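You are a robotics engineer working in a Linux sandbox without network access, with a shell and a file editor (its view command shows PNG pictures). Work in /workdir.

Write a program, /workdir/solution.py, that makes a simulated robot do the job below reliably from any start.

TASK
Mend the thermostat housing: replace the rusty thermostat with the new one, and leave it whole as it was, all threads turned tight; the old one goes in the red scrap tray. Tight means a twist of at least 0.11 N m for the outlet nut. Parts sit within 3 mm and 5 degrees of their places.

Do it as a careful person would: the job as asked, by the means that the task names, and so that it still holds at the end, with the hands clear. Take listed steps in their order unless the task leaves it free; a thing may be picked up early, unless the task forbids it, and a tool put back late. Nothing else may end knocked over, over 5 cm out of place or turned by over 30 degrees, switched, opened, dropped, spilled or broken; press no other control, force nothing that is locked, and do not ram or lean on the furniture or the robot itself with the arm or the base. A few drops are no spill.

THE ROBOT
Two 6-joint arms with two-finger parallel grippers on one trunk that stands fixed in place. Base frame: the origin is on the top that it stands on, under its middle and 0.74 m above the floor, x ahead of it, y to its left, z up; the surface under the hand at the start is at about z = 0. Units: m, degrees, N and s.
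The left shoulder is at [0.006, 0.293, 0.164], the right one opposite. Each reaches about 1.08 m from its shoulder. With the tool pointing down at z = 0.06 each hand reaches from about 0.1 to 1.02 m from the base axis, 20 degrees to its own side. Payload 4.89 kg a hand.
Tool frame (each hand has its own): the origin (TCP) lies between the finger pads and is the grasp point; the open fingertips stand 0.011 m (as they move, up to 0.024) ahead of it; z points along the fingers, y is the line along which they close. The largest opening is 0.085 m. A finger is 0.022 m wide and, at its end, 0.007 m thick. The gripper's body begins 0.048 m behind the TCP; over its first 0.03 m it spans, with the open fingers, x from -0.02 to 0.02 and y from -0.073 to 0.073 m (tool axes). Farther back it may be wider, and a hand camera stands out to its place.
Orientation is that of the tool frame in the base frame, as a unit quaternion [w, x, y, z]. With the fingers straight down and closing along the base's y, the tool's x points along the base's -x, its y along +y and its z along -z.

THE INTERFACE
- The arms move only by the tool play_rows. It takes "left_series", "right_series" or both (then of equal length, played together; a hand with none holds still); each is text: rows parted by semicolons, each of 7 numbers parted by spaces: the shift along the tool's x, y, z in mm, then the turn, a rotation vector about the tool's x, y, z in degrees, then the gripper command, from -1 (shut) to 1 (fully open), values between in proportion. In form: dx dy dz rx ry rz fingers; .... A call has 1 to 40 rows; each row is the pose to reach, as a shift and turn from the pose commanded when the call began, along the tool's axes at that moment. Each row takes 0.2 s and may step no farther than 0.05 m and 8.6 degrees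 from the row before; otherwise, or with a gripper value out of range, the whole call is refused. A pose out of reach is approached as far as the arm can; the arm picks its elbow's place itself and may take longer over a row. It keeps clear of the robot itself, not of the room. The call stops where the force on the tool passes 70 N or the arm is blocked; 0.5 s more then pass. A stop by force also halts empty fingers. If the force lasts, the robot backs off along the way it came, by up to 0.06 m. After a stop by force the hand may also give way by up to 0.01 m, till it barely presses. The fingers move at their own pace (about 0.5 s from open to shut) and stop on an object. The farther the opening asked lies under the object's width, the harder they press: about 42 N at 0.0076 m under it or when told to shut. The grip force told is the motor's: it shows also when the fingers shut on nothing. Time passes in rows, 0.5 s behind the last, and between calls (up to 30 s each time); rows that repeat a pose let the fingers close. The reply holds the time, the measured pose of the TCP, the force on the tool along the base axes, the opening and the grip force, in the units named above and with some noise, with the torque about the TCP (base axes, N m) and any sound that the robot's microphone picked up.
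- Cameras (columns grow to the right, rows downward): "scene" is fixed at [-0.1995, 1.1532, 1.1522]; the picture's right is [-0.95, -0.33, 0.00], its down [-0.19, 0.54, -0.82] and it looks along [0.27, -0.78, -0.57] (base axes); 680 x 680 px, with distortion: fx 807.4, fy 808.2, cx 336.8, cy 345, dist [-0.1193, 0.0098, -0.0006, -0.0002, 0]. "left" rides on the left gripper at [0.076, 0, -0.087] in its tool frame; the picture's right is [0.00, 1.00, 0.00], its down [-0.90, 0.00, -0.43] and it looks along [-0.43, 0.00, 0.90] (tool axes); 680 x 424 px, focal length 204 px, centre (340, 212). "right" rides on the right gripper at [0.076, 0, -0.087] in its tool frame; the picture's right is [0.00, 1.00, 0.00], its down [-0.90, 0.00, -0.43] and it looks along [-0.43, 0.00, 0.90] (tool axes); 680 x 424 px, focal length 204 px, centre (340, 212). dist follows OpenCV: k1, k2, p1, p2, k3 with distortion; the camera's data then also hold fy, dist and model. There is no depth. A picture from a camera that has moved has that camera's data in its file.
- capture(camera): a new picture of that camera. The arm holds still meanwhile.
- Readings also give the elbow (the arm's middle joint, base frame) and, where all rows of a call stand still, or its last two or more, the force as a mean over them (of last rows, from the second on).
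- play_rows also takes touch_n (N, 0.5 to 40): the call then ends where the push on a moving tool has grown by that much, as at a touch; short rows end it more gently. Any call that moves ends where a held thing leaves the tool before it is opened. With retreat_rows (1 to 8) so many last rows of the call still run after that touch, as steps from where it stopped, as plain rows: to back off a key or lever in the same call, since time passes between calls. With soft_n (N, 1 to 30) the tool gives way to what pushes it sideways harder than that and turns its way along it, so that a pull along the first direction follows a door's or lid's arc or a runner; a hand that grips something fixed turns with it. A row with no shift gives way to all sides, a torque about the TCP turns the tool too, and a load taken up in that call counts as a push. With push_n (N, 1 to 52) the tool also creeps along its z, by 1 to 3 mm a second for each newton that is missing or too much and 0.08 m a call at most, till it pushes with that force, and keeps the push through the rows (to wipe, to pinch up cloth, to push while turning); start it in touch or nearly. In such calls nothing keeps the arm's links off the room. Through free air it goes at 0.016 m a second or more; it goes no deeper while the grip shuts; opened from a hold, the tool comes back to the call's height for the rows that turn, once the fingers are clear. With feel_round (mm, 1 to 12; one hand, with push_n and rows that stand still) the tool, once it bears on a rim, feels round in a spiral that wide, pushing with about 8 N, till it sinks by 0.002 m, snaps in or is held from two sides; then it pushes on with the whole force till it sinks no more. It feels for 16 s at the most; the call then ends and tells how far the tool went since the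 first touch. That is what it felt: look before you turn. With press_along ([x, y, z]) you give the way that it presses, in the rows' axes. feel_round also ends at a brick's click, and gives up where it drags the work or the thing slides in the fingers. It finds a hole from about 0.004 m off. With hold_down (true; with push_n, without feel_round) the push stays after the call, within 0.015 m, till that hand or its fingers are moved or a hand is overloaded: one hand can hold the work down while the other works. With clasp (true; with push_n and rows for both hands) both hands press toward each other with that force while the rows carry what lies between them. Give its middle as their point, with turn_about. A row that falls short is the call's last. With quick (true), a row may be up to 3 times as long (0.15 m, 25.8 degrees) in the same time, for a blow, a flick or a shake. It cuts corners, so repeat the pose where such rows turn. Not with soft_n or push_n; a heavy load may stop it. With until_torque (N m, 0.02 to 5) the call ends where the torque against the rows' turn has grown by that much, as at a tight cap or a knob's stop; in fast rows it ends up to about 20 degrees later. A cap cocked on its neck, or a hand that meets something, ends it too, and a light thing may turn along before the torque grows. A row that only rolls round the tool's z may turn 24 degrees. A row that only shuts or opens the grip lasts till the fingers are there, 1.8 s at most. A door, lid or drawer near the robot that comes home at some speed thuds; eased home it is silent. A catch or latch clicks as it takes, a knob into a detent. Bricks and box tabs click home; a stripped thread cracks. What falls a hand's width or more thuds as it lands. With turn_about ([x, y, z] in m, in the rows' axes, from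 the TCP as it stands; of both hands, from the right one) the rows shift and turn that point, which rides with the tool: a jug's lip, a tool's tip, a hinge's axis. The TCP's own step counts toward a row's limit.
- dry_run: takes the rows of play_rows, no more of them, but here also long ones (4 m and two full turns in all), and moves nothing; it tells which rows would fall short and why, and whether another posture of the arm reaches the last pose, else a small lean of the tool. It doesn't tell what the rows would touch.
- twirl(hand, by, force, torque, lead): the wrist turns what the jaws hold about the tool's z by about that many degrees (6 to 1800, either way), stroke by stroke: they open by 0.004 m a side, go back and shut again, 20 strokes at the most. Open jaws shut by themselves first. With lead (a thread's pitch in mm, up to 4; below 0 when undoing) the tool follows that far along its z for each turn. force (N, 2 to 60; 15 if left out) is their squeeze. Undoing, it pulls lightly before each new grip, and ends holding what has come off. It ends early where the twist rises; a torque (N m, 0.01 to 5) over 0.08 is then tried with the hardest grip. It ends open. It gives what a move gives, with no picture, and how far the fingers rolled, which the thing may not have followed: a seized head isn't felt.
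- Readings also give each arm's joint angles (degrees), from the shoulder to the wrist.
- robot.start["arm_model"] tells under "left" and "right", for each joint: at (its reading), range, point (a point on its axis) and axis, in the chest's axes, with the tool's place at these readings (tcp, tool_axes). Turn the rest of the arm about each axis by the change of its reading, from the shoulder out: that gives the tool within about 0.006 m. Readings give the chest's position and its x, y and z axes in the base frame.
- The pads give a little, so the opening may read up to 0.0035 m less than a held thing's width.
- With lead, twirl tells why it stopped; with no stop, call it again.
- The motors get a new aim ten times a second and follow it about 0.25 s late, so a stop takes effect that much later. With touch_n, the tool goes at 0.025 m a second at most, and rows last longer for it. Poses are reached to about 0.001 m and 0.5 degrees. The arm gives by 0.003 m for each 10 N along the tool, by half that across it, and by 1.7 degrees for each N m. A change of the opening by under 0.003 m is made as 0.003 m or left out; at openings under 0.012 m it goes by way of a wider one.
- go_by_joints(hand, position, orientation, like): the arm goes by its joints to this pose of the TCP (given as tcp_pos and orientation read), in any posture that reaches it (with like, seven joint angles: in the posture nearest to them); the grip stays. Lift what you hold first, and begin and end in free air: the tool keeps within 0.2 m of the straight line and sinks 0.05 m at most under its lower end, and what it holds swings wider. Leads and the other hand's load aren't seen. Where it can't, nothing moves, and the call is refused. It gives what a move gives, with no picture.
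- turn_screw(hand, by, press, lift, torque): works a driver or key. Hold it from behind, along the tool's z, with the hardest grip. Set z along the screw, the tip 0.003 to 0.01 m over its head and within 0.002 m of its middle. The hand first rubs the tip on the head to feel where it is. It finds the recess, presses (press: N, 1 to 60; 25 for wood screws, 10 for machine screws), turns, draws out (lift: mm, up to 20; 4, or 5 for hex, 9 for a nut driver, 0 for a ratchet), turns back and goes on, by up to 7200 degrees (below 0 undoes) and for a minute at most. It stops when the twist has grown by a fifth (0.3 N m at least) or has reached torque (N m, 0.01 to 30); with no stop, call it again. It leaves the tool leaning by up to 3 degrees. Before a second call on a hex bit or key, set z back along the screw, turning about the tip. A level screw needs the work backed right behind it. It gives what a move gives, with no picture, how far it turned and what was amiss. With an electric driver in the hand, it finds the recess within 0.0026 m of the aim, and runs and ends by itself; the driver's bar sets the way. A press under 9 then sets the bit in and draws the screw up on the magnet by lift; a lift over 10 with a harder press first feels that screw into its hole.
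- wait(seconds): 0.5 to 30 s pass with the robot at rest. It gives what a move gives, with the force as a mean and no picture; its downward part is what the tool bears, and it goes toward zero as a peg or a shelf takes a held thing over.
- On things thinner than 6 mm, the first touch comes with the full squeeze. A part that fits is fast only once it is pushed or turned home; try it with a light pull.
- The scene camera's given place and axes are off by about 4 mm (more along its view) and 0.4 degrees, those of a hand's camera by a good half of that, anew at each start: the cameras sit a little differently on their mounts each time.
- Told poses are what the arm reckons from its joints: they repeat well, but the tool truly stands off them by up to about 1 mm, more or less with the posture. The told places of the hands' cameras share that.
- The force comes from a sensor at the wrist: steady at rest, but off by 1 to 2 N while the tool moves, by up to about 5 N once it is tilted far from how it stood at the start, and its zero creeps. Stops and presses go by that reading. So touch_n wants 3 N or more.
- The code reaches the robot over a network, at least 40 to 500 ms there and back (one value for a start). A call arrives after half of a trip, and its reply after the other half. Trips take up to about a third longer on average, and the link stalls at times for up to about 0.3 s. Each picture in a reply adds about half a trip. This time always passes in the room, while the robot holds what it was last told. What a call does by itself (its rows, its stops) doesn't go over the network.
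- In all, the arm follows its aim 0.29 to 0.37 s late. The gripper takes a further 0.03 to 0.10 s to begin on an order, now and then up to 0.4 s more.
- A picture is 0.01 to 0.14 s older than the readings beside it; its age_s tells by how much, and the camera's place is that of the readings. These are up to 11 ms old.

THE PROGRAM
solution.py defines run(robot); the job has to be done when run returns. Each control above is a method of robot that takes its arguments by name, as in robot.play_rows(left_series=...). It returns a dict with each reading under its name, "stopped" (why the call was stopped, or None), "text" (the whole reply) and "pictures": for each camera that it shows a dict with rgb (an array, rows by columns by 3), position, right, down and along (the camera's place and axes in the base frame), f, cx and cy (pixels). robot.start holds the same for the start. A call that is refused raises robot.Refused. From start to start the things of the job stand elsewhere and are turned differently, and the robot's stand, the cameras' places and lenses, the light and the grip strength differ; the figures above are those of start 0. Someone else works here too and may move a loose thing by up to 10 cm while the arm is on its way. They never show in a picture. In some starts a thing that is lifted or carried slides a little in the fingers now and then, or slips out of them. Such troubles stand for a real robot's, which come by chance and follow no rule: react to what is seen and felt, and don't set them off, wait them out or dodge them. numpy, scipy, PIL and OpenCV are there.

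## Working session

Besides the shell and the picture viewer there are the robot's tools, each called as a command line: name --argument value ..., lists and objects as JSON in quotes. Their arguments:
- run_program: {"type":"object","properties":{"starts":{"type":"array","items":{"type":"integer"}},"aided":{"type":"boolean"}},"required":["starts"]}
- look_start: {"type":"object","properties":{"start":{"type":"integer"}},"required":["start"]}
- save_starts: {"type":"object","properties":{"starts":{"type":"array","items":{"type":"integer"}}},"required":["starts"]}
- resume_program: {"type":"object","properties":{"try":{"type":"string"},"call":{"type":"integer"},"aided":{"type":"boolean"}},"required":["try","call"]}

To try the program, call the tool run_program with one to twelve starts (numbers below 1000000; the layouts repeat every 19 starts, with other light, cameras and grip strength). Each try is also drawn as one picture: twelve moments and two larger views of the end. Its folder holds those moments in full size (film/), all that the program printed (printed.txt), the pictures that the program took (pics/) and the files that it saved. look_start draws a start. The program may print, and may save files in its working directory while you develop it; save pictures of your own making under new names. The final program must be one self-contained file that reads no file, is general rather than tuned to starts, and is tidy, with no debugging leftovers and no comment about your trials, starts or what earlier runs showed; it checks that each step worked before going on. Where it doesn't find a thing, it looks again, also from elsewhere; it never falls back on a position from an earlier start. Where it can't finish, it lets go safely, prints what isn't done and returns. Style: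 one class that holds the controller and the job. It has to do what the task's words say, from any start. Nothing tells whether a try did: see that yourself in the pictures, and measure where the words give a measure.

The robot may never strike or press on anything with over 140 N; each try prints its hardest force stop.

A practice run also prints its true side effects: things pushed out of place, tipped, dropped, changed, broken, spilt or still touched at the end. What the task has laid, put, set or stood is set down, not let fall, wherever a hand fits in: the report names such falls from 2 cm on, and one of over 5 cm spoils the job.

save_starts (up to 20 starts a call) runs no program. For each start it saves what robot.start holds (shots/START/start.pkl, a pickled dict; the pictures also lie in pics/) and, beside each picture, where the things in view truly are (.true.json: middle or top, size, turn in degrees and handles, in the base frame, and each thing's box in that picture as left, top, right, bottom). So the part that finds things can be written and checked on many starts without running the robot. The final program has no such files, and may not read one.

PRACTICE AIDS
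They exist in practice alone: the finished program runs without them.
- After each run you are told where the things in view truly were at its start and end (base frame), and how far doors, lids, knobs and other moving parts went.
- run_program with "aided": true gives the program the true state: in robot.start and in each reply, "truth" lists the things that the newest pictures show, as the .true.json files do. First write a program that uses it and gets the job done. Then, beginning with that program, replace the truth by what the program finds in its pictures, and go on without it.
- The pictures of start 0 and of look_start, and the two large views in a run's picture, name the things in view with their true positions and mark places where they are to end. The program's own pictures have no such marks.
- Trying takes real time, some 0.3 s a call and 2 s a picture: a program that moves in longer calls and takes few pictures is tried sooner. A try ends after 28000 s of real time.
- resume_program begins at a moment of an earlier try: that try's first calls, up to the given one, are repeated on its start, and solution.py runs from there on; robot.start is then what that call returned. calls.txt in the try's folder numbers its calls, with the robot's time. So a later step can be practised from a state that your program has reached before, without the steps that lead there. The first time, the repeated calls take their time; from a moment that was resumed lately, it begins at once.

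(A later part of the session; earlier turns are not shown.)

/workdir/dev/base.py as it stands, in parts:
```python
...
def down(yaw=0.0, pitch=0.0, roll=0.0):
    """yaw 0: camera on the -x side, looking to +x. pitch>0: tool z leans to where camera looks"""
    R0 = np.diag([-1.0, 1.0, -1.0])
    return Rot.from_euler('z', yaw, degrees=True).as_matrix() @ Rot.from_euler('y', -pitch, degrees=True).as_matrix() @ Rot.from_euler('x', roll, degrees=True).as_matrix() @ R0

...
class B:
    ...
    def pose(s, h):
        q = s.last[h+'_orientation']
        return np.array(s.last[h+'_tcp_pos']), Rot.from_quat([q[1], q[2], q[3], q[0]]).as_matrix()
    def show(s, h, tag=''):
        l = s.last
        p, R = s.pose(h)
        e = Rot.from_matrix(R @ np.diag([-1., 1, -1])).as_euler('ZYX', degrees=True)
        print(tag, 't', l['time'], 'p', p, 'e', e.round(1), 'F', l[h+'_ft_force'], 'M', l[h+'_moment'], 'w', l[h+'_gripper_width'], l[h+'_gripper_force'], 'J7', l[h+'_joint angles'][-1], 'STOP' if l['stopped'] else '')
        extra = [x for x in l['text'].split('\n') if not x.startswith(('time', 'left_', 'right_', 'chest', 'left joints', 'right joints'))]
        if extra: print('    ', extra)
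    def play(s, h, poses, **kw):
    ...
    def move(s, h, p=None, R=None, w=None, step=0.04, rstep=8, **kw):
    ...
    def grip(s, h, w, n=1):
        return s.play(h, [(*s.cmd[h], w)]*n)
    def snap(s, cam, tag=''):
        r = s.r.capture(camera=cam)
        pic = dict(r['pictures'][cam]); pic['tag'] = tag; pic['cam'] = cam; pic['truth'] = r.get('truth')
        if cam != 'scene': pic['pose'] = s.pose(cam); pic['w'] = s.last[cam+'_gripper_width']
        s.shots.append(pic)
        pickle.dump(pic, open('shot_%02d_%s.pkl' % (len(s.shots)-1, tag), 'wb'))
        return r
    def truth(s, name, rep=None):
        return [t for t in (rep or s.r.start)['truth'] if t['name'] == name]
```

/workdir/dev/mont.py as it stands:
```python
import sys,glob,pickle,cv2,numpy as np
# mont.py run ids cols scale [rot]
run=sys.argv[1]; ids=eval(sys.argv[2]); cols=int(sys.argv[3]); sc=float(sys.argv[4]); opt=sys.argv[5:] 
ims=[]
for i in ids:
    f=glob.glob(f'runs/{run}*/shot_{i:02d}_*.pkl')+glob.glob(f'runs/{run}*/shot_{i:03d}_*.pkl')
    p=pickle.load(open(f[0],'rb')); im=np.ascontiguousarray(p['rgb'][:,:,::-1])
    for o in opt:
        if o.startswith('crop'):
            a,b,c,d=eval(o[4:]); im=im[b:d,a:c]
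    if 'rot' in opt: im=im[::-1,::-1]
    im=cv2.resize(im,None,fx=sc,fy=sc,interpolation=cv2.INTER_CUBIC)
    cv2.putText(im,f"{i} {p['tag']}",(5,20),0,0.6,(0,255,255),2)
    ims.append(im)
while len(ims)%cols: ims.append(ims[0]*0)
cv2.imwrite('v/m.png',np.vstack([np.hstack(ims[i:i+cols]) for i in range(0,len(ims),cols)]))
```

resume_program --try "005_start0" --call 52 --aided true

```text
start 0: the program ran to its end; ended at 285 s after 32 calls; force stops 0; side effects: wj stat nut is still touched; picture: runs/006_start0/film.png
truly, at the start (base frame, m): new thermostat middle [0.447, -0.027, 0.026], turned -93.0 degrees; outlet gasket middle [0.335, -0.03, 0.077], turned -90.0 degrees; water outlet middle [0.346, -0.03, 0.109], turned -90.0 degrees; outlet nut middle [0.386, -0.03, 0.086], turned -90.0 degrees; outlet nut middle [0.306, 0.023, 0.086], turned -90.0 degrees; outlet nut middle [0.306, -0.083, 0.086], turned -90.0 degrees; leaflet middle [0.613, -0.059, 0.133], turned -90.0 degrees; thermostat stand middle [0.28, 0.22, 0.017], turned -90.0 degrees
truly, at the end (base frame, m): new thermostat middle [0.447, -0.027, 0.026], turned -93.0 degrees; outlet gasket middle [0.336, -0.03, 0.077], turned -90.0 degrees; water outlet middle [0.346, -0.03, 0.109], turned -90.0 degrees; outlet nut middle [0.386, -0.03, 0.086], turned -90.0 degrees; outlet nut middle [0.306, 0.023, 0.114], turned -44.0 degrees; outlet nut middle [0.306, -0.083, 0.086], turned -90.0 degrees; red scrap tray top [0.147, -0.08, 0.004], turned 108.0 degrees; red scrap tray middle [0.147, -0.08, 0.014], turned 108.0 degrees; thermostat stand middle [0.28, 0.22, 0.017], turned -90.0 degrees; leaflet middle [0.613, -0.059, 0.133], turned -90.0 degrees; air flow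 sensor middle [0.29, -0.49, 0.013], turned 1.0 degrees
7 2.5 
pull t 218.7 p [0.3059 0.0229 0.1134] e [-39.    0.1  -0.1] F [-0.5, -1.3, -6.6] M [0.12, -0.18, 0.01] w 0.0147 20.3 J7 2.4 
   nuts [([0.306, 0.023, 0.092], 137.0, 0, [0.086, 0.098])]
tot 1791 t 229.0 p [0.3062 0.0231 0.115 ] e [-39.   -0.1  -0.2] F [-1.2, 1.0, 2.1] M [-0.07, -0.11, 0.02] w 0.0147 20.3 J7 2.4 
pull t 230.8 p [0.3062 0.0231 0.115 ] e [-39.   -0.1  -0.2] F [-0.6, 0.0, -2.7] M [-0.05, -0.17, 0.0] w 0.0147 19.8 J7 2.4 
   nuts [([0.306, 0.023, 0.092], -103.0, 0, [0.086, 0.098])]
tot 1851 t 236.6 p [0.306  0.023  0.1143] e [-38.9   0.   -0.3] F [-0.3, -0.6, -0.3] M [0.08, -0.07, -0.01] w 0.0147 19.7 J7 2.5 
pull t 238.3 p [0.306  0.023  0.1144] e [-39.    0.   -0.3] F [0.2, -1.0, -6.5] M [0.07, -0.09, 0.02] w 0.0147 20.0 J7 2.5 
tot 1911 t 243.6 p [0.306  0.023  0.1145] e [-39.2  -0.1  -0.2] F [-1.4, 0.5, 0.2] M [-0.06, -0.23, 0.0] w 0.0147 20.0 J7 2.3 
pull t 245.3 p [0.306  0.023  0.1145] e [-39.2  -0.1  -0.2] F [-1.0, 0.1, -6.2] M [-0.07, -0.26, 0.02] w 0.0147 20.3 J7 2.3 
tot 1971 t 250.5 p [0.306  0.023  0.1146] e [-39.   -0.1  -0.2] F [0.4, -0.6, 0.5] M [0.11, 0.04, 0.0] w 0.0147 20.1 J7 2.4 
pull t 252.2 p [0.306  0.023  0.1147] e [-39.   -0.1  -0.2] F [0.7, -0.9, -6.0] M [0.05, -0.02, 0.01] w 0.0147 20.2 J7 2.4 
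tot 2031 t 257.3 p [0.3059 0.0229 0.1148] e [-39.   0.   0.] F [-0.2, -0.6, 0.1] M [0.07, -0.06, -0.01] w 0.0147 19.9 J7 2.5 
pull t 259.0 p [0.3059 0.0229 0.1148] e [-39.   0.   0.] F [0.6, -1.0, -5.8] M [0.08, -0.03, 0.02] w 0.0147 19.8 J7 2.5 
tot 2091 t 265.6 p [0.3062 0.0229 0.1162] e [-38.9  -0.1   0. ] F [-0.8, 0.5, 2.2] M [0.02, -0.08, 0.01] w 0.0147 19.9 J7 2.7 
pull t 267.3 p [0.3062 0.0229 0.1163] e [-38.9  -0.1   0. ] F [-0.2, -0.5, -3.7] M [0.04, -0.12, 0.01] w 0.0147 20.6 J7 2.7 
tot 2151 t 272.3 p [0.3061 0.0228 0.1154] e [-39.2  -0.1  -0.1] F [0.8, -0.2, 0.2] M [0.04, 0.07, 0.0] w 0.0147 20.1 J7 2.4 
pull t 273.9 p [0.3061 0.0228 0.1155] e [-39.2  -0.1  -0.1] F [0.7, -1.1, -6.7] M [0.09, -0.02, 0.02] w 0.0147 20.0 J7 2.4 
tot 2211 t 279.0 p [0.306  0.0228 0.1155] e [-39.2  -0.1  -0.1] F [-0.1, 0.2, 1.2] M [-0.03, -0.03, 0.0] w 0.0147 19.6 J7 2.5 
pull t 280.7 p [0.3059 0.0228 0.1172] e [-39.2  -0.1  -0.1] F [-0.7, 0.1, 0.4] M [-0.01, -0.1, -0.01] w 0.0147 20.0 J7 2.4 
   nuts [([0.306, 0.023, 0.095], -44.0, 0, [0.089, 0.101])]
 t 284.3 p [0.3058 0.0227 0.1356] e [-39.2  -0.1  -0.1] F [-0.7, -0.6, -1.0] M [0.09, -0.11, -0.01] w 0.0147 20.0 J7 2.4 
   nuts [([0.306, 0.023, 0.114], -44.0, 0, [0.108, 0.12])]
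```

```bash
cd /workdir; tail -1 runs/006*/calls.txt; cat > dev/e2.py <<'EOF'

def run(robot):
    b = B(robot)
    h='left'
    b.g[h]=0.011
    def nuts(): 
        r=b.snap(h,'nut'); print('   nuts',[(t['centre'],t['yaw'],t['tilt'],t['foot_top_z']) for t in b.truth('outlet nut',r) if t['centre'][1]>0])
    c=-69
    tot=2160
    def P(a): return np.array([0.306,0.023,0.108+a/360*0.00125])
    nuts()
    for off in (0.003,0.002,0.001,0):
        b.move(h,P(tot)+[off,0,0.008],down(c+30))
        b.move(h,P(tot)+[off,0,-0.003],down(c+30),touch_n=4,step=0.001); b.show(h,'off %.3f'%off)
        b.move(h,b.pose(h)[0]-[0,0,0.002]); b.show(h,'press')
    nuts()
    b.play(h,[(P(tot)-[0,0,0.0015],down(c-a),0.011) for a in (-7,16,30,30)]); b.show(h,'first'); tot-=10
    b.play(h,[(P(tot)+[0,0,0.002],down(c-30),0.011)]*3); b.show(h,'pull')
    b.move(h,P(tot))
    def strokes(n):
        nonlocal tot
        rows=[]
        for k in range(n):
            rows+=[(P(tot),b.cmd[h][1] if k==0 else down(c-30),0.019)]+[(P(tot),down(c-a),0.019) for a in (7,-16,-30)]+[(P(tot),down(c+30),0.011)]+[(P(tot-60),down(c-a),0.011) for a in (-7,16,30)]
            tot-=60
        b.play(h,rows); b.show(h,'tot %d'%tot)
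    strokes(1); 
    b.play(h,[(P(tot)+[0,0,0.002],down(c-30),0.011)]*3); b.show(h,'pull');nuts()
    b.move(h,P(tot))
    for i in range(2):
        strokes(5); nuts()
EOF
cat dev/base.py dev/e2.py > solution.py
```

```text
84 284.7 s capture
```

resume_program --try "006_start0" --call 84 --aided true

```text
start 0: the program crashed; ended at 309 s after 15 calls; force stops 0; side effects: wj stat nut is still touched; picture: runs/007_start0/film.png
truly, at the start (base frame, m): new thermostat middle [0.447, -0.027, 0.026], turned -93.0 degrees; outlet gasket middle [0.335, -0.03, 0.077], turned -90.0 degrees; water outlet middle [0.346, -0.03, 0.109], turned -90.0 degrees; outlet nut middle [0.386, -0.03, 0.086], turned -90.0 degrees; outlet nut middle [0.306, 0.023, 0.086], turned -90.0 degrees; outlet nut middle [0.306, -0.083, 0.086], turned -90.0 degrees; leaflet middle [0.613, -0.059, 0.133], turned -90.0 degrees; thermostat stand middle [0.28, 0.22, 0.017], turned -90.0 degrees
truly, at the end (base frame, m): new thermostat middle [0.447, -0.027, 0.026], turned -93.0 degrees; outlet gasket middle [0.336, -0.03, 0.077], turned -90.0 degrees; water outlet middle [0.346, -0.03, 0.109], turned -90.0 degrees; outlet nut middle [0.386, -0.03, 0.086], turned -90.0 degrees; outlet nut middle [0.306, 0.023, 0.093], turned -31.0 degrees; outlet nut middle [0.306, -0.083, 0.086], turned -90.0 degrees; red scrap tray top [0.147, -0.08, 0.004], turned 108.0 degrees; red scrap tray middle [0.147, -0.08, 0.014], turned 108.0 degrees; thermostat stand middle [0.28, 0.22, 0.017], turned -90.0 degrees; leaflet middle [0.613, -0.059, 0.133], turned -90.0 degrees; air flow sensor middle [0.29, -0.49, 0.013], turned 1.0 degrees
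): the force on the tool changed by as much as was asked; the commanded pose now lies on the row's line, as far along as the tool got"]
press t 291.2 p [0.3089 0.0233 0.1179] e [-39.2  -0.   -0.1] F [-1.2, 0.9, 6.1] M [0.02, -0.04, 0.02] w 0.0147 20.1 J7 2.0 
off 0.002 t 295.5 p [0.3082 0.0226 0.1179] e [-38.6   0.3   0.1] F [-1.0, -0.3, -0.4] M [0.04, -0.17, 0.0] w 0.0147 20.3 J7 2.8 STOP
     ["stopped in row 10 (left hand): the force on the tool changed by as much as was asked; the commanded pose now lies on the row's line, as far along as the tool got"]
press t 296.7 p [0.3082 0.0226 0.1179] e [-38.6   0.3   0.1] F [-1.8, 0.6, 4.2] M [0.08, -0.13, 0.0] w 0.0147 19.8 J7 2.8 
off 0.001 t 300.8 p [0.3065 0.023  0.1169] e [-39.2  -0.1  -0.2] F [-0.5, -0.4, -0.8] M [0.01, 0.02, 0.01] w 0.0147 20.2 J7 2.3 STOP
     ["stopped in row 9 (left hand): the force on the tool changed by as much as was asked; the commanded pose now lies on the row's line, as far along as the tool got"]
press t 302.2 p [0.3063 0.0228 0.1158] e [-39.2  -0.2  -0.2] F [-4.3, -2.2, 1.7] M [-0.01, 0.12, 0.01] w 0.0147 19.7 J7 2.2 
off 0.000 t 306.1 p [0.306  0.0229 0.1188] e [-38.8  -0.1   0.3] F [-0.7, -0.5, 0.3] M [0.0, -0.1, -0.02] w 0.0147 19.3 J7 2.9 STOP
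     ["stopped in row 7 (left hand): the force on the tool changed by as much as was asked; the commanded pose now lies on the row's line, as far along as the tool got"]
press t 307.4 p [0.3061 0.0229 0.1187] e [-38.9  -0.1   0.1] F [-4.9, 0.5, 5.9] M [-0.03, -0.07, -0.03] w 0.0147 19.2 J7 2.8 
   nuts [([0.306, 0.023, 0.093], -31.0, 0, [0.087, 0.099])]
Traceback (most recent call last):
  File "solution.py", line 80, in run
    b.play(h,[(P(tot)-[0,0,0.0015],down(c-a),0.011) for a in (-7,16,30,30)]); b.show(h,'first'); tot-=10
    ~~~~~~^^^^^^^^^^^^^^^^^^^^^^^^^^^^^^^^^^^^^^^^^^^^^^^^^^^^^^^^^^^^^^^^^^
  File "solution.py", line 35, in play
    s.last = s.r.play_rows(**{h+'_series': '; '.join(rows)}, **kw)
             ~~~~~~~~~~~~~^^^^^^^^^^^^^^^^^^^^^^^^^^^^^^^^^^^^^^^^
Refused: row 1 steps farther than a row can; nothing moved
```

```bash
cd /workdir; head -4 runs/007*/printed.txt; python3 dev/mont.py 007 "[0,1,2,4]" 4 4 rot "crop(280,180,400,310)"
```

```text
   nuts [([0.306, 0.023, 0.114], -44.0, 0, [0.108, 0.12])]
off 0.003 t 289.9 p [0.3089 0.0234 0.1179] e [-39.2  -0.   -0.1] F [-0.1, -0.1, 0.9] M [0.0, -0.06, 0.01] w 0.0147 19.9 J7 2.1 STOP
     ["stopped in row 10 (left hand): the force on the tool changed by as much as was asked; the commanded pose now lies on the row's line, as far along as the tool got"]
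press t 291.2 p [0.3089 0.0233 0.1179] e [-39.2  -0.   -0.1] F [-1.2, 0.9, 6.1] M [0.02, -0.04, 0.02] w 0.0147 20.1 J7 2.0 Traceback (most recent call last):
  File "/workdir/dev/mont.py", line 7, in <module>
    p=pickle.load(open(f[0],'rb')); im=np.ascontiguousarray(p['rgb'][:,:,::-1])
                       ~^^^
IndexError: list index out of range
```

View /workdir/v/m.png

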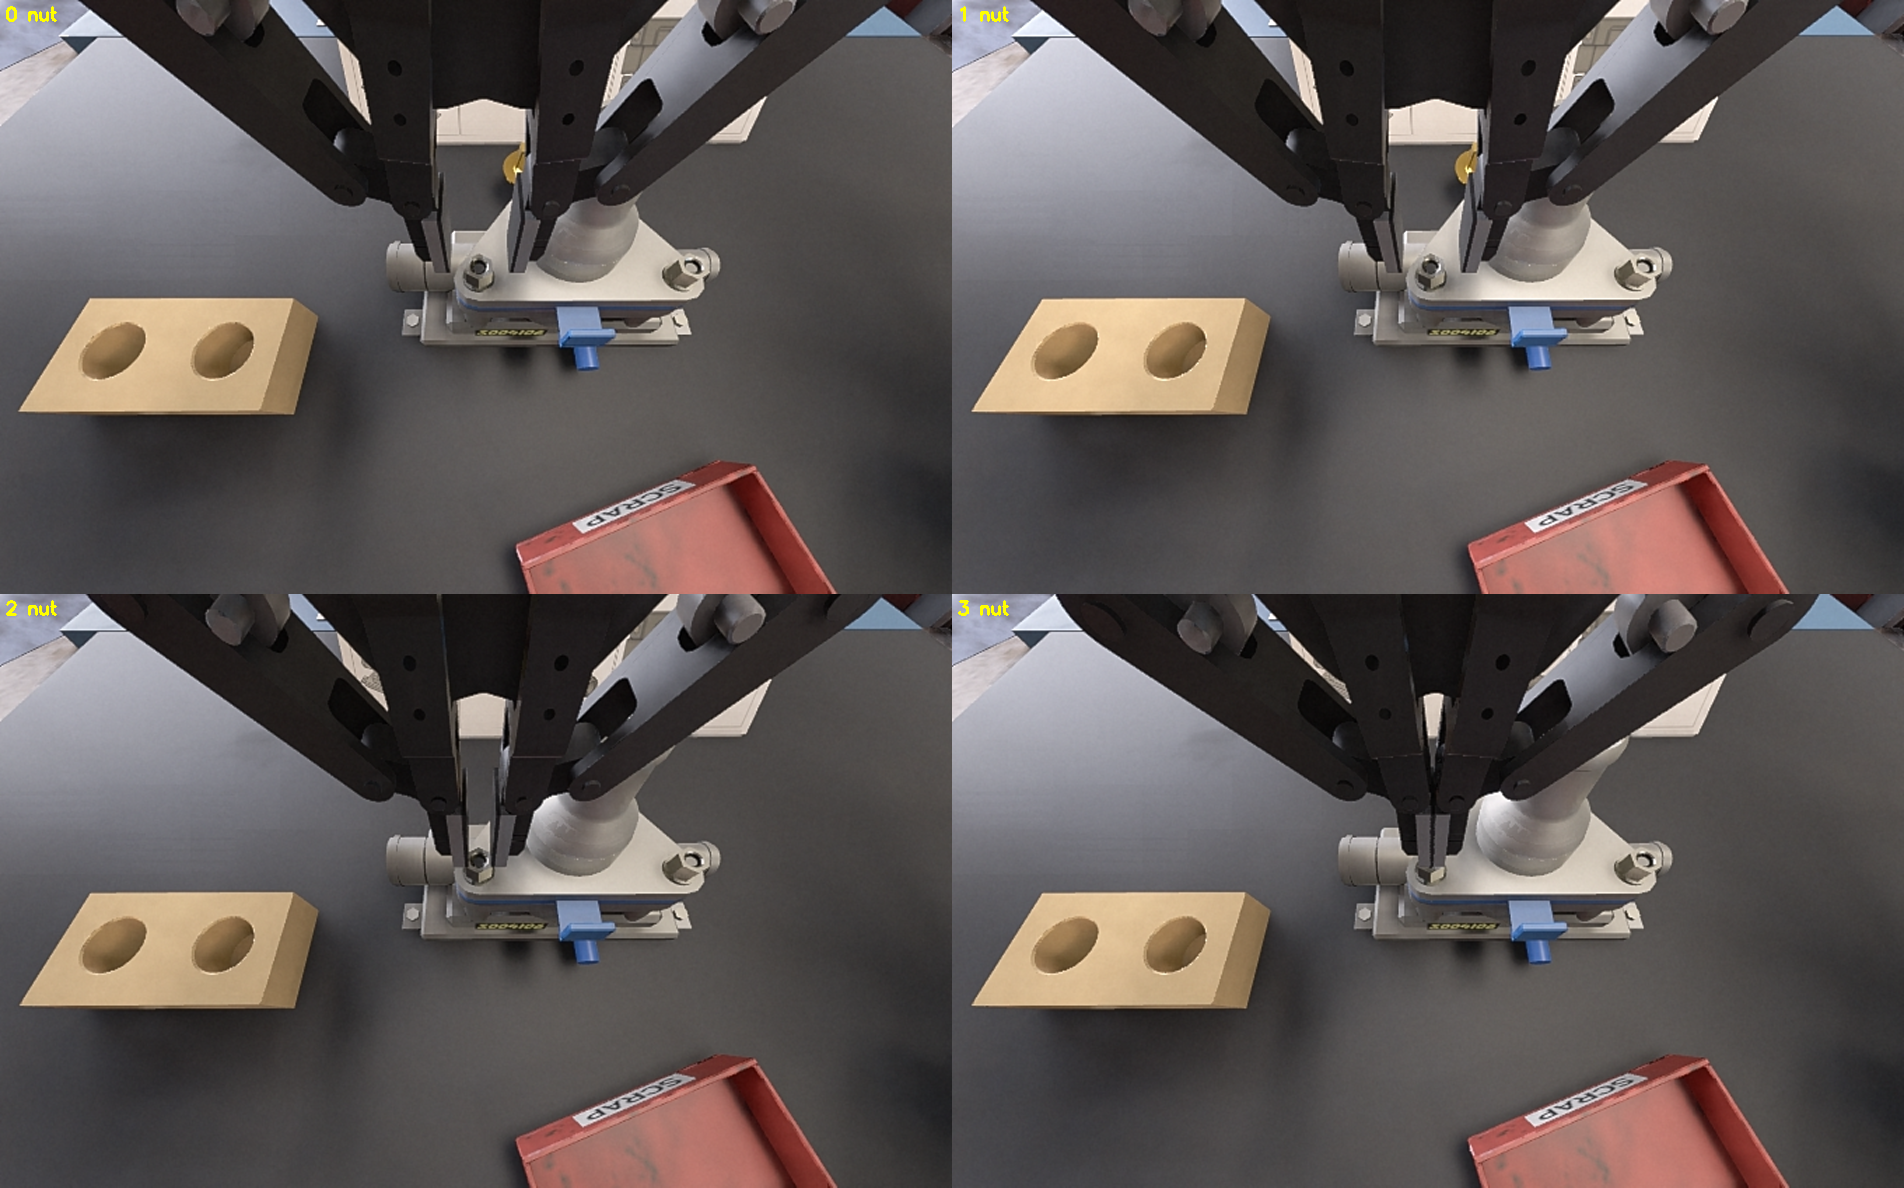

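```bash
cd /workdir; cat > dev/e3.py <<'EOF'

def rows_to(b,h,pts):
    p0,R0=b.cmd[h]
    return '; '.join(' '.join('%.2f'%v for v in [*(R0.T@(np.array(p)-p0)*1000),*Rot.from_matrix(R0.T@R).as_rotvec(degrees=True),-0.3]) for p,R in pts)
def run(robot):
    b = B(robot)
    h='left'
    b.show('left'); b.show('right')
    b.move('right',[0.30,-0.29,0.62],down(0),step=0.048); b.show('right')
    b.move(h,[0.48,0.05,0.36],down(0,-25.5),step=0.048); r=b.snap(h,'survey')
    H=np.array(b.truth('water outlet')[0]['centre'])-[0.016,0,0.109]
    b.move(h,H+[0.035,0,0.19],down(0,-25.5)); b.snap(h,'top')
    for yaw,z in ((60,0.17),(-60,0.17),(-150,0.17)):
        b.move(h,H+[0,0,z],down(yaw)); r=b.snap(h,'cal')
    b.move(h,H+[0,0,0.2],down(-60),rstep=8)
    t=b.truth('new thermostat')[0]; print('T0',t['centre'],t['yaw'])
    T=np.array(t['centre']); T[2]=0
    good=[]
    for psi in sorted([t['yaw']+k*180 for k in (-2,-1,0,1) if -200<t['yaw']+k*180<110],key=lambda a:abs(a+40)):
        d=robot.dry_run(left_series=rows_to(b,h,[(T+[0,0,0.2],down(psi)),(T+[0,0,0.06],down(psi))]))
        print(psi,{k:v for k,v in d.items() if k not in('truth','text')})
        good.append(psi)
    psi=good[0]
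    b.move(h,T+[0,0,0.2],down(psi)); r=b.snap(h,'thigh')
    for k in range(2):
        t=(b.truth('new thermostat',r) or [t])[0]; print('T1',t['centre'],t['yaw'])
        T=np.array(t['centre']); T[2]=0; psi+= (t['yaw']-psi+90)%180-90
        b.move(h,T+[0,0,0.11],down(psi),w=0.06); r=b.snap(h,'tlow'); b.show(h)
    b.grip(h,0.028)
    b.move(h,T+[0,0,0.0635],touch_n=5); b.grip(h,0,1); b.show(h,'grip'); b.snap(h,'grip')
    def rel():
        r=b.snap(h,'held'); t=b.truth('new thermostat',r); p,R=b.pose(h)
        print('   rel',[(R.T@(np.array(x['centre'])-p),round(x['yaw']-psi),x['tilt'],x['centre']) for x in t],b.last['time'],b.last[h+'_gripper_width'],b.last[h+'_gripper_force'],b.last['stopped'],b.last.get('sound'))
    for k in range(3):
        b.move(h,T+[0,0,0.13]); 
        if b.last['stopped']: b.show(h); rel(); break
        b.move(h,T+[0,0,0.22]); rel()
        if b.last['stopped']: b.show(h); break
    b.move(h,T+[0,0,0.075]); rel()
    b.move(h,T+[0,0,0.06],touch_n=4,step=0.003); b.show(h); b.grip(h,0.03); b.move(h,T+[0,0,0.15]); rel()
EOF
cat dev/base.py dev/e3.py > solution.py
```

```text
(no output)
```

run_program --starts '[1,4,6,11,12,13]' --aided true

```text
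start 1: the program ran to its end; ended at 43 s after 39 calls; force stops 0; side effects: none; picture: runs/008_start1/film.png
truly, at the start (base frame, m): new thermostat middle [0.208, 0.24, 0.026], turned -78.0 degrees; outlet gasket middle [0.335, 0.12, 0.077], turned -90.0 degrees; water outlet middle [0.346, 0.12, 0.109], turned -90.0 degrees; outlet nut middle [0.386, 0.12, 0.086], turned -90.0 degrees; outlet nut middle [0.306, 0.173, 0.086], turned -90.0 degrees; outlet nut middle [0.306, 0.067, 0.086], turned -90.0 degrees; red scrap tray top [0.351, -0.182, 0.004], turned -125.0 degrees; leaflet middle [0.613, 0.229, 0.133], turned -93.0 degrees; thermostat stand middle [0.28, 0.37, 0.017], turned -90.0 degrees; red scrap tray middle [0.351, -0.182, 0.014], turned -125.0 degrees
truly, at the end (base frame, m): new thermostat middle [0.208, 0.241, 0.026], turned -78.0 degrees; outlet gasket middle [0.335, 0.12, 0.077], turned -90.0 degrees; water outlet middle [0.346, 0.12, 0.109], turned -90.0 degrees; outlet nut middle [0.386, 0.12, 0.086], turned -90.0 degrees; outlet nut middle [0.306, 0.173, 0.086], turned -90.0 degrees; outlet nut middle [0.306, 0.067, 0.086], turned -90.0 degrees; red scrap tray top [0.351, -0.182, 0.004], turned -125.0 degrees; thermostat stand middle [0.28, 0.37, 0.017], turned -90.0 degrees; leaflet middle [0.613, 0.229, 0.133], turned -93.0 degrees
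 t 0.0 p [0.5083 0.5127 0.3456] e [ 0.1 -0.1 -0.1] F [0.1, -0.2, -0.1] M [0.03, 0.0, -0.01] w 0.0853 0.2 J7 -28.6 
 t 0.0 p [ 0.5551 -0.077   0.3773] e [ 0.  -0.1 -0.1] F [0.0, -0.1, 0.0] M [0.01, 0.0, 0.0] w 0.0853 0.1 J7 21.9 
 t 2.6 p [ 0.3004 -0.29    0.6197] e [ 0.  -0.1  0. ] F [-0.6, 0.6, -0.7] M [-0.07, -0.06, 0.02] w 0.0853 0.1 J7 -1.0 
T0 [0.208, 0.24, 0.026] -78.0
-78.0 {'stopped': None, 'every row is in reach': '', 'pictures': {}}
102.0 {'stopped': None, 'every row is in reach': '', 'pictures': {}}
T1 [0.208, 0.24, 0.026] -78.0
 t 23.2 p [0.2076 0.2406 0.1096] e [-78.1   0.   -0.2] F [-0.2, 0.0, -0.1] M [0.02, -0.02, 0.02] w 0.0605 0.0 J7 -62.8 
T1 [0.208, 0.24, 0.026] -78.0
 t 24.1 p [0.2077 0.2406 0.1099] e [-78.   -0.2  -0. ] F [-0.1, -0.1, -0.1] M [0.04, 0.0, 0.01] w 0.0605 0.0 J7 -62.8 
grip t 28.9 p [0.2082 0.2401 0.0633] e [-78.   -0.1  -0.1] F [0.0, 0.0, 0.2] M [0.01, 0.04, 0.03] w 0.0119 22.9 J7 -62.7 
   rel [(array([-0.0001, -0.0003,  0.0379]), 0, 0, [0.207, 0.24, 0.182])] 31.3 0.0119 22.4 None None
   rel [(array([-0.0001, -0.0006,  0.0381]), 0, 0, [0.207, 0.24, 0.182])] 33.9 0.0119 22.4 None None
   rel [(array([-0.    , -0.0002,  0.0374]), 0, 0, [0.207, 0.24, 0.183])] 36.5 0.0119 23.2 None None
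   rel [(array([ 0.0007, -0.0001,  0.0372]), 0, 0, [0.208, 0.241, 0.038])] 38.1 0.0119 22.7 None None
 t 40.1 p [0.2087 0.2402 0.063 ] e [-78.   -0.2  -0. ] F [0.6, 0.3, 0.2] M [-0.05, 0.04, 0.03] w 0.0119 22.8 J7 -62.8 STOP
     ["stopped in row 6 (left hand): the force on the tool changed by as much as was asked; the commanded pose now lies on the row's line, as far along as the tool got"]
   rel [(array([0.0013, 0.0007, 0.1241]), 0, 0, [0.208, 0.241, 0.026])] 42.5 0.0305 0.1 None None

start 4: the program ran to its end; ended at 60 s after 39 calls; force stops 0; side effects: none; picture: runs/008_start4/film.png
truly, at the start (base frame, m): new thermostat middle [0.272, 0.281, 0.026], turned 27.0 degrees; outlet gasket middle [0.235, 0.07, 0.077], turned -90.0 degrees; water outlet middle [0.246, 0.07, 0.109], turned -90.0 degrees; outlet nut middle [0.286, 0.07, 0.086], turned -90.0 degrees; outlet nut middle [0.206, 0.123, 0.086], turned -90.0 degrees; outlet nut middle [0.206, 0.017, 0.086], turned -90.0 degrees; red scrap tray top [0.198, -0.184, 0.004], turned -101.0 degrees; leaflet middle [0.459, 0.148, 0.133], turned -82.0 degrees
truly, at the end (base frame, m): new thermostat middle [0.272, 0.281, 0.026], turned 27.0 degrees; outlet gasket middle [0.235, 0.07, 0.077], turned -90.0 degrees; water outlet middle [0.246, 0.07, 0.109], turned -90.0 degrees; outlet nut middle [0.286, 0.07, 0.086], turned -90.0 degrees; outlet nut middle [0.206, 0.123, 0.086], turned -90.0 degrees; outlet nut middle [0.206, 0.017, 0.086], turned -90.0 degrees; red scrap tray top [0.198, -0.184, 0.004], turned -101.0 degrees; thermostat stand middle [0.18, 0.32, 0.017], turned -90.0 degrees; leaflet middle [0.459, 0.148, 0.133], turned -82.0 degrees
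 t 0.0 p [0.4769 0.4774 0.3335] e [-0.1  0.   0. ] F [0.2, -0.1, -0.2] M [0.02, 0.03, 0.0] w 0.0852 0.1 J7 -26.4 
 t 0.0 p [ 0.5133 -0.2819  0.3333] e [0. 0. 0.] F [0.0, -0.2, -0.2] M [0.03, 0.01, 0.0] w 0.0852 0.1 J7 0.5 
 t 2.5 p [ 0.2996 -0.2904  0.6198] e [-0.  -0.3  0.1] F [0.1, 0.0, -0.5] M [0.0, 0.03, -0.04] w 0.0852 0.0 J7 -1.1 
T0 [0.272, 0.281, 0.026] 27.0
27.0 {'stopped': None, 'every row is in reach': '', 'pictures': {}}
-153.0 {'stopped': None, 'every row is in reach': '', 'pictures': {}}
T1 [0.272, 0.281, 0.026] 27.0
 t 31.2 p [0.2722 0.2812 0.1099] e [26.9  0.1 -0.1] F [-0.6, 0.3, 0.4] M [-0.03, -0.1, 0.0] w 0.0604 0.2 J7 28.0 
T1 [0.272, 0.281, 0.026] 27.0
 t 33.0 p [0.2721 0.2811 0.11  ] e [26.9  0.1 -0.1] F [-0.4, 0.2, 0.4] M [-0.02, -0.09, 0.0] w 0.0604 0.0 J7 28.0 
grip t 39.5 p [0.2722 0.2813 0.0632] e [26.9  0.1 -0.1] F [-1.0, 0.5, 0.0] M [-0.08, -0.13, 0.02] w 0.012 33.7 J7 28.0 
   rel [(array([-0.0004,  0.0001,  0.0377]), 0, 0, [0.272, 0.281, 0.182])] 43.1 0.012 33.4 None None
   rel [(array([0.0003, 0.0001, 0.0439]), 0, 0, [0.272, 0.281, 0.176])] 47.0 0.012 33.8 None None
   rel [(array([-0.0001, -0.0002,  0.0431]), 0, 0, [0.272, 0.281, 0.177])] 50.9 0.012 33.8 None None
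   rel [(array([ 0.0004, -0.    ,  0.044 ]), 0, 0, [0.272, 0.281, 0.031])] 53.3 0.012 33.3 None None
 t 55.7 p [0.2719 0.2812 0.0692] e [26.9  0.1 -0.1] F [0.4, 0.0, 1.2] M [0.0, -0.01, 0.02] w 0.012 34.1 J7 28.0 STOP
     ["stopped in row 5 (left hand): the force on the tool changed by as much as was asked; the commanded pose now lies on the row's line, as far along as the tool got"]
   rel [(array([0.0001, 0.0007, 0.124 ]), 0, 0, [0.272, 0.281, 0.026])] 58.9 0.03 0.1 None None

start 6: the program ran to its end; ended at 54 s after 38 calls; force stops 0; side effects: none; picture: runs/008_start6/film.png
truly, at the start (base frame, m): new thermostat middle [0.086, 0.156, 0.026], turned -41.0 degrees; outlet gasket middle [0.285, 0.12, 0.077], turned -90.0 degrees; water outlet middle [0.296, 0.12, 0.109], turned -90.0 degrees; outlet nut middle [0.336, 0.12, 0.086], turned -90.0 degrees; outlet nut middle [0.256, 0.173, 0.086], turned -90.0 degrees; outlet nut middle [0.256, 0.067, 0.086], turned -90.0 degrees; leaflet middle [0.524, 0.202, 0.133], turned -75.0 degrees; red scrap tray middle [0.29, -0.105, 0.014], turned -109.0 degrees
truly, at the end (base frame, m): new thermostat middle [0.087, 0.156, 0.026], turned -41.0 degrees; outlet gasket middle [0.285, 0.12, 0.077], turned -90.0 degrees; water outlet middle [0.296, 0.12, 0.109], turned -90.0 degrees; outlet nut middle [0.336, 0.12, 0.086], turned -90.0 degrees; outlet nut middle [0.256, 0.173, 0.086], turned -90.0 degrees; outlet nut middle [0.256, 0.067, 0.086], turned -90.0 degrees; red scrap tray top [0.29, -0.105, 0.004], turned -109.0 degrees; thermostat stand middle [0.23, 0.37, 0.017], turned -90.0 degrees; red scrap tray middle [0.29, -0.105, 0.014], turned -109.0 degrees; leaflet middle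 [0.524, 0.202, 0.133], turned -75.0 degrees
 t 0.0 p [0.5089 0.5099 0.3931] e [0. 0. 0.] F [0.2, -0.1, 0.0] M [0.0, 0.02, 0.01] w 0.0853 0.2 J7 -28.4 
 t 0.0 p [ 0.5598 -0.043   0.3469] e [0. 0. 0.] F [-0.1, 0.0, 0.0] M [0.01, 0.01, 0.0] w 0.0853 0.0 J7 24.6 
 t 3.0 p [ 0.2994 -0.2899  0.6197] e [-0.  -0.1  0.1] F [0.2, 0.1, -0.2] M [0.0, 0.04, -0.01] w 0.0853 0.1 J7 -1.1 
T0 [0.086, 0.156, 0.026] -41.0
-41.0 {'stopped': None, 'every row is in reach': '', 'pictures': {}}
T1 [0.086, 0.156, 0.026] -41.0
 t 27.9 p [0.0862 0.1569 0.1102] e [-41.1   0.1   0.1] F [-0.5, 0.0, 0.2] M [0.01, -0.07, 0.01] w 0.0603 0.1 J7 12.9 
T1 [0.086, 0.156, 0.026] -41.0
 t 29.5 p [0.0861 0.157  0.1101] e [-41.1   0.1   0.1] F [-0.5, 0.0, 0.2] M [0.01, -0.06, 0.02] w 0.0603 0.1 J7 12.9 
grip t 35.4 p [0.0862 0.1571 0.0633] e [-41.1   0.1   0.1] F [-0.1, 0.2, 0.6] M [0.01, -0.02, 0.02] w 0.012 30.6 J7 12.9 
   rel [(array([-0.0009, -0.0002,  0.0381]), 0, 0, [0.086, 0.156, 0.182])] 38.6 0.012 30.9 None None
   rel [(array([-0.0011, -0.0005,  0.0376]), 0, 0, [0.086, 0.156, 0.182])] 42.1 0.012 30.8 None None
   rel [(array([-0.0011,  0.0003,  0.0379]), 0, 0, [0.087, 0.156, 0.182])] 45.5 0.012 30.6 None None
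   rel [(array([-0.0004,  0.0003,  0.0377]), 0, 0, [0.087, 0.156, 0.037])] 47.6 0.012 30.3 None None
 t 50.2 p [0.0867 0.1559 0.0635] e [-41.1   0.    0.1] F [-0.1, -0.4, 1.2] M [-0.01, -0.05, 0.02] w 0.012 31.1 J7 12.9 STOP
     ["stopped in row 6 (left hand): the force on the tool changed by as much as was asked; the commanded pose now lies on the row's line, as far along as the tool got"]
   rel [(array([-0.0015,  0.0003,  0.1237]), 0, 0, [0.087, 0.156, 0.026])] 53.1 0.0299 0.0 None None

start 11: the program ran to its end; ended at 56 s after 39 calls; force stops 0; side effects: none; picture: runs/008_start11/film.png
truly, at the start (base frame, m): new thermostat middle [0.103, 0.198, 0.026], turned 1.0 degrees; outlet gasket middle [0.285, -0.03, 0.077], turned -90.0 degrees; water outlet middle [0.296, -0.03, 0.109], turned -90.0 degrees; outlet nut middle [0.336, -0.03, 0.086], turned -90.0 degrees; outlet nut middle [0.256, 0.023, 0.086], turned -90.0 degrees; outlet nut middle [0.256, -0.083, 0.086], turned -90.0 degrees; red scrap tray top [0.21, -0.336, 0.004], turned -70.0 degrees; leaflet middle [0.557, -0.062, 0.133], turned -93.0 degrees; red scrap tray middle [0.21, -0.336, 0.014], turned -70.0 degrees
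truly, at the end (base frame, m): new thermostat middle [0.103, 0.198, 0.026], turned 1.0 degrees; outlet gasket middle [0.285, -0.03, 0.077], turned -90.0 degrees; water outlet middle [0.296, -0.03, 0.109], turned -90.0 degrees; outlet nut middle [0.336, -0.03, 0.086], turned -90.0 degrees; outlet nut middle [0.256, 0.023, 0.086], turned -90.0 degrees; outlet nut middle [0.256, -0.083, 0.086], turned -90.0 degrees; red scrap tray top [0.21, -0.336, 0.004], turned -70.0 degrees; thermostat stand middle [0.23, 0.22, 0.017], turned -90.0 degrees
 t 0.0 p [0.4666 0.0874 0.3918] e [0. 0. 0.] F [0.2, -0.1, -0.1] M [0.0, 0.02, 0.0] w 0.0852 0.1 J7 24.5 
 t 0.0 p [ 0.5024 -0.2494  0.326 ] e [-0.  -0.1  0.1] F [0.1, -0.3, 0.0] M [0.04, 0.01, 0.0] w 0.0852 0.1 J7 4.6 
 t 2.4 p [ 0.2997 -0.2894  0.6204] e [-0.  -0.5  0.1] F [-0.1, -0.6, -0.2] M [0.1, -0.03, -0.01] w 0.0852 0.0 J7 -0.9 
T0 [0.103, 0.198, 0.026] 1.0
1.0 {'stopped': None, 'every row is in reach': '', 'pictures': {}}
-179.0 {'stopped': None, 'every row is in reach': '', 'pictures': {}}
T1 [0.103, 0.198, 0.026] 1.0
 t 28.1 p [0.103  0.1978 0.1094] e [1.  0.2 0.2] F [-0.5, -0.1, -0.1] M [0.0, -0.07, 0.02] w 0.0604 0.0 J7 43.9 
T1 [0.103, 0.198, 0.026] 1.0
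 t 29.9 p [0.1031 0.1979 0.1097] e [1.  0.1 0.2] F [-0.9, -0.1, 0.0] M [0.0, -0.15, 0.01] w 0.0604 0.0 J7 43.8 
grip t 36.0 p [0.1031 0.1976 0.0637] e [1.  0.1 0.2] F [-0.3, 0.1, 0.1] M [0.01, -0.02, 0.0] w 0.012 25.8 J7 43.9 
   rel [(array([ 0.    , -0.0001,  0.0381]), 0, 0, [0.103, 0.198, 0.182])] 39.4 0.012 25.8 None None
   rel [(array([-0.0002, -0.0002,  0.0382]), 0, 0, [0.103, 0.198, 0.182])] 43.1 0.012 25.7 None None
   rel [(array([ 0.0008, -0.0002,  0.0386]), 0, 0, [0.102, 0.198, 0.182])] 46.7 0.012 25.5 None None
   rel [(array([ 0.0001, -0.0002,  0.0377]), 0, 0, [0.103, 0.198, 0.037])] 49.2 0.012 26.0 None None
 t 52.0 p [0.1036 0.1975 0.0635] e [ 1.  -0.1 -0. ] F [-0.1, -0.2, 0.6] M [-0.02, -0.06, 0.02] w 0.012 25.2 J7 43.7 STOP
     ["stopped in row 6 (left hand): the force on the tool changed by as much as was asked; the commanded pose now lies on the row's line, as far along as the tool got"]
   rel [(array([-0.0003,  0.0003,  0.124 ]), 0, 0, [0.103, 0.198, 0.026])] 54.9 0.03 0.1 None None

start 12: the program ran to its end; ended at 59 s after 39 calls; force stops 0; side effects: none; picture: runs/008_start12/film.png
truly, at the start (base frame, m): new thermostat middle [0.309, 0.041, 0.026], turned 9.0 degrees; outlet gasket middle [0.235, -0.08, 0.077], turned -90.0 degrees; water outlet middle [0.246, -0.08, 0.109], turned -90.0 degrees; outlet nut middle [0.286, -0.08, 0.086], turned -90.0 degrees; outlet nut middle [0.206, -0.027, 0.086], turned -90.0 degrees; outlet nut middle [0.206, -0.133, 0.086], turned -90.0 degrees; rusty thermostat middle [0.23, -0.08, 0.063], turned -90.0 degrees; red scrap tray top [0.249, -0.293, 0.004], turned -57.0 degrees; leaflet middle [0.48, -0.097, 0.133], turned -89.0 degrees; leaflet middle [0.776, 0.0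, 0.133], turned 90.0 degrees
truly, at the end (base frame, m): new thermostat middle [0.309, 0.041, 0.026], turned 9.0 degrees; outlet gasket middle [0.235, -0.08, 0.077], turned -90.0 degrees; water outlet middle [0.246, -0.08, 0.109], turned -90.0 degrees; outlet nut middle [0.286, -0.08, 0.086], turned -90.0 degrees; outlet nut middle [0.206, -0.027, 0.086], turned -90.0 degrees; outlet nut middle [0.206, -0.133, 0.086], turned -90.0 degrees; rusty thermostat middle [0.23, -0.08, 0.063], turned -90.0 degrees; red scrap tray top [0.249, -0.293, 0.004], turned -57.0 degrees; leaflet middle [0.48, -0.097, 0.133], turned -89.0 degrees; thermostat stand middle [0.18, 0.17, 0.017], turned -90.0 degrees; red scrap tray middle [0.249, -0.293, 0.014], turned -57.0 degrees
 t 0.0 p [0.5599 0.0327 0.3282] e [0. 0. 0.] F [-0.2, 0.0, -0.1] M [0.0, -0.04, -0.01] w 0.0853 0.2 J7 25.5 
 t 0.0 p [ 0.5041 -0.4956  0.3699] e [0. 0. 0.] F [0.1, 0.0, -0.1] M [0.0, 0.02, 0.0] w 0.0853 0.1 J7 -26.9 
 t 2.5 p [ 0.3001 -0.2898  0.6198] e [ 0.  -0.2 -0.1] F [0.0, 0.0, -0.6] M [0.01, -0.01, 0.0] w 0.0853 0.1 J7 -0.8 
T0 [0.309, 0.041, 0.026] 9.0
9.0 {'stopped': None, 'every row is in reach': '', 'pictures': {}}
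-171.0 {'stopped': None, 'every row is in reach': '', 'pictures': {}}
T1 [0.309, 0.041, 0.026] 9.0
 t 29.9 p [0.3095 0.0413 0.11  ] e [8.9 0.1 0. ] F [-0.2, -0.4, -0.1] M [0.07, -0.03, 0.01] w 0.0605 0.0 J7 48.3 
T1 [0.309, 0.041, 0.026] 9.0
 t 31.8 p [0.3093 0.0414 0.1099] e [8.9 0.1 0. ] F [-0.2, -0.3, 0.0] M [0.06, -0.02, 0.02] w 0.0605 0.0 J7 48.3 
grip t 38.3 p [0.3086 0.0409 0.0636] e [ 8.9  0.  -0.1] F [-0.1, -0.4, 0.5] M [0.03, -0.03, 0.0] w 0.0119 30.0 J7 48.5 
   rel [(array([-0.0001,  0.0002,  0.0381]), 0, 0, [0.309, 0.041, 0.182])] 42.1 0.0119 29.9 None None
   rel [(array([-0.0004, -0.0002,  0.0376]), 0, 0, [0.309, 0.041, 0.182])] 46.1 0.0119 29.4 None None
   rel [(array([-0.0001, -0.0001,  0.0377]), 0, 0, [0.309, 0.041, 0.182])] 50.0 0.0119 30.1 None None
   rel [(array([-0.0003, -0.0005,  0.0379]), 0, 0, [0.309, 0.041, 0.037])] 52.5 0.0119 30.0 None None
 t 55.4 p [0.309  0.0412 0.0638] e [8.9 0.  0. ] F [0.0, 0.1, 1.0] M [-0.01, -0.01, 0.0] w 0.0119 29.4 J7 48.4 STOP
     ["stopped in row 6 (left hand): the force on the tool changed by as much as was asked; the commanded pose now lies on the row's line, as far along as the tool got"]
   rel [(array([0.0005, 0.0004, 0.1237]), 0, 0, [0.309, 0.041, 0.026])] 58.7 0.0299 0.1 None None

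start 13: the program ran to its end; ended at 46 s after 39 calls; force stops 0; side effects: none; picture: runs/008_start13/film.png
truly, at the start (base frame, m): new thermostat middle [0.139, 0.221, 0.026], turned 166.0 degrees; outlet gasket middle [0.335, 0.07, 0.077], turned -90.0 degrees; water outlet middle [0.346, 0.07, 0.109], turned -90.0 degrees; outlet nut middle [0.386, 0.07, 0.086], turned -90.0 degrees; outlet nut middle [0.306, 0.123, 0.086], turned -90.0 degrees; outlet nut middle [0.306, 0.017, 0.086], turned -90.0 degrees; red scrap tray top [0.352, -0.203, 0.004], turned -71.0 degrees; leaflet middle [0.575, -0.058, 0.133], turned -95.0 degrees; red scrap tray middle [0.352, -0.203, 0.014], turned -71.0 degrees; thermostat stand middle [0.28, 0.32, 0.017], turned -90.0 degrees
truly, at the end (base frame, m): new thermostat middle [0.139, 0.221, 0.026], turned 166.0 degrees; outlet gasket middle [0.335, 0.07, 0.077], turned -90.0 degrees; water outlet middle [0.346, 0.07, 0.109], turned -90.0 degrees; outlet nut middle [0.306, 0.123, 0.086], turned -90.0 degrees; outlet nut middle [0.306, 0.017, 0.086], turned -90.0 degrees; red scrap tray top [0.352, -0.203, 0.004], turned -71.0 degrees; thermostat stand middle [0.28, 0.32, 0.017], turned -90.0 degrees
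 t 0.0 p [0.4907 0.2721 0.3963] e [ 0.1  0.1 -0.1] F [0.0, 0.3, 0.0] M [-0.03, 0.0, 0.0] w 0.0852 0.0 J7 1.8 
 t 0.0 p [ 0.4613 -0.112   0.4076] e [0. 0. 0.] F [-0.1, 0.0, 0.1] M [-0.01, -0.02, 0.0] w 0.0852 0.0 J7 22.2 
 t 2.2 p [ 0.2996 -0.2898  0.6197] e [-0.  -0.3  0.2] F [-0.6, 0.0, -0.1] M [-0.02, -0.09, 0.01] w 0.0852 0.1 J7 -1.1 
T0 [0.139, 0.221, 0.026] 166.0
-14.0 {'stopped': None, 'left hand would fall short': "row 2 (row 2: the arm would meet the robot's body; short by 0.057 m and 0.0 degrees; no clear posture reaches the last pose from here; it does with the tool turned by [4.0, 15.0, 0.0] degrees about the base axes)", 'pictures': {}}
-194.0 {'stopped': None, 'left hand would fall short': "row 2 (row 2: the arm would meet the robot's body; short by 0.003 m and 0.0 degrees; no clear posture reaches the last pose from here; it does with the tool turned by [15.0, -4.0, 0.0] degrees about the base axes)", 'pictures': {}}
T1 [0.139, 0.221, 0.026] 166.0
 t 24.4 p [0.1392 0.2219 0.116 ] e [-13.9  -0.2   0. ] F [-0.3, -0.1, -0.7] M [0.02, -0.05, 0.0] w 0.0605 0.1 J7 15.6 
     ["left hand out of reach, approached as far as the arm can: row 3 (row 3: the arm would meet the robot's body; short by 0.006 m and 0.0 degrees)"]
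T1 [0.139, 0.221, 0.026] 166.0
 t 25.7 p [0.1391 0.222  0.1159] e [-13.9  -0.3   0. ] F [0.3, 0.1, -0.3] M [-0.01, 0.03, 0.01] w 0.0605 0.0 J7 15.6 
grip t 29.4 p [0.1391 0.222  0.1159] e [-13.9  -0.3   0. ] F [0.3, -0.2, -0.4] M [0.03, 0.03, 0.0] w 0.0 19.9 J7 15.6 
   rel [(array([ 0.0008, -0.0012,  0.2467]), 180, 0, [0.139, 0.221, 0.026])] 32.3 0.0 19.4 None None
   rel [(array([-0.    , -0.0009,  0.2472]), 180, 0, [0.139, 0.221, 0.026])] 35.5 0.0 19.6 None None
   rel [(array([ 0.0002, -0.0007,  0.2471]), 180, 0, [0.139, 0.221, 0.026])] 38.6 0.0 19.9 None None
   rel [(array([-0.0002, -0.0014,  0.1019]), 180, 0, [0.139, 0.221, 0.026])] 40.5 0.0 19.9 None None
 t 42.7 p [0.1391 0.2223 0.1157] e [-13.9  -0.1   0.1] F [-0.2, -0.2, 0.6] M [0.03, -0.02, 0.0] w 0.0 20.2 J7 15.5 
   rel [(array([-0.0001, -0.001 ,  0.1796]), 180, 0, [0.139, 0.221, 0.026])] 45.4 0.03 0.2 None None
```

```bash
cd /workdir; cat > dev/util.py <<'EOF'
import glob,pickle,cv2,numpy as np
np.set_printoptions(suppress=True, precision=4, linewidth=200)
def load(run,i):
    f=glob.glob(f'/workdir/runs/{run}/shot_{i:02d}_*.pkl')+glob.glob(f'/workdir/runs/{run}/shot_{i:03d}_*.pkl')
    return pickle.load(open(f[0],'rb'))
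def loadall(run,tag='*'):
    return [pickle.load(open(f,'rb')) for f in sorted(glob.glob(f'/workdir/runs/{run}/shot_*_{tag}.pkl'),key=lambda f:int(f.split('shot_')[1].split('_')[0]))]
def proj(p,P):
    d=P-p['position']; z=d@p['along']
    return np.stack([p['cx']+p['f']*(d@p['right'])/z,p['cy']+p['f']*(d@p['down'])/z],-1)
def plane(p,o,a,b,half,res=0.0002,grid=0.01):
    n=int(half/res); g=np.arange(-n,n+1)*res
    P=np.array(o)+g[None,:,None]*np.array(a,float)+g[:,None,None]*np.array(b,float)
    uv=proj(p,P).astype(np.float32)-0.5
    im=cv2.remap(np.ascontiguousarray(p['rgb'][:,:,::-1]),uv[...,0],uv[...,1],cv2.INTER_CUBIC)
    if grid:
        ov=im.copy()
        for k in range(-int(half/grid),int(half/grid)+1):
            c=(0,0,255) if k==0 else (0,255,0); q=int(round(n+k*grid/res))
            cv2.line(ov,(q,0),(q,2*n),c,1); cv2.line(ov,(0,q),(2*n,q),c,1)
        im=cv2.addWeighted(im,0.7,ov,0.3,0)
    return im
def tile(ims,cols,name='/workdir/v/m.png'):
    ims=list(ims); h=max(i.shape[0] for i in ims); w=max(i.shape[1] for i in ims)
    ims=[cv2.copyMakeBorder(i,0,h-i.shape[0],0,w-i.shape[1],0) for i in ims]
    while len(ims)%cols: ims.append(ims[0]*0)
    cv2.imwrite(name,np.vstack([np.hstack(ims[i:i+cols]) for i in range(0,len(ims),cols)]))
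EOF
cd dev; python3 -c "
from util import *
r='002_start0'
ims=[plane(load(r,8),[0.33,-0.03,0.08],[0,-1,0],[-1,0,0],0.075,0.00025),
plane(load(r,14),[0.33,-0.03,0.1],[0,-1,0],[0,0,-1],0.06),
plane(load(r,11),[0.33,-0.03,0.1],[-1,0,0],[0,0,-1],0.075,0.00025),
plane(load(r,13),[0.447,-0.027,0.05],[-1,0,0],[0,1,0],0.04,0.000133),
plane(load(r,12),[0.447,-0.027,0.03],[-1,0,0],[0,0,-1],0.04,0.000133),
plane(load(r,1),[0.447,-0.027,0.05],[0,-1,0],[-1,0,0],0.04,0.000133)]
tile(ims,3)"
```

```text
(no output)
```

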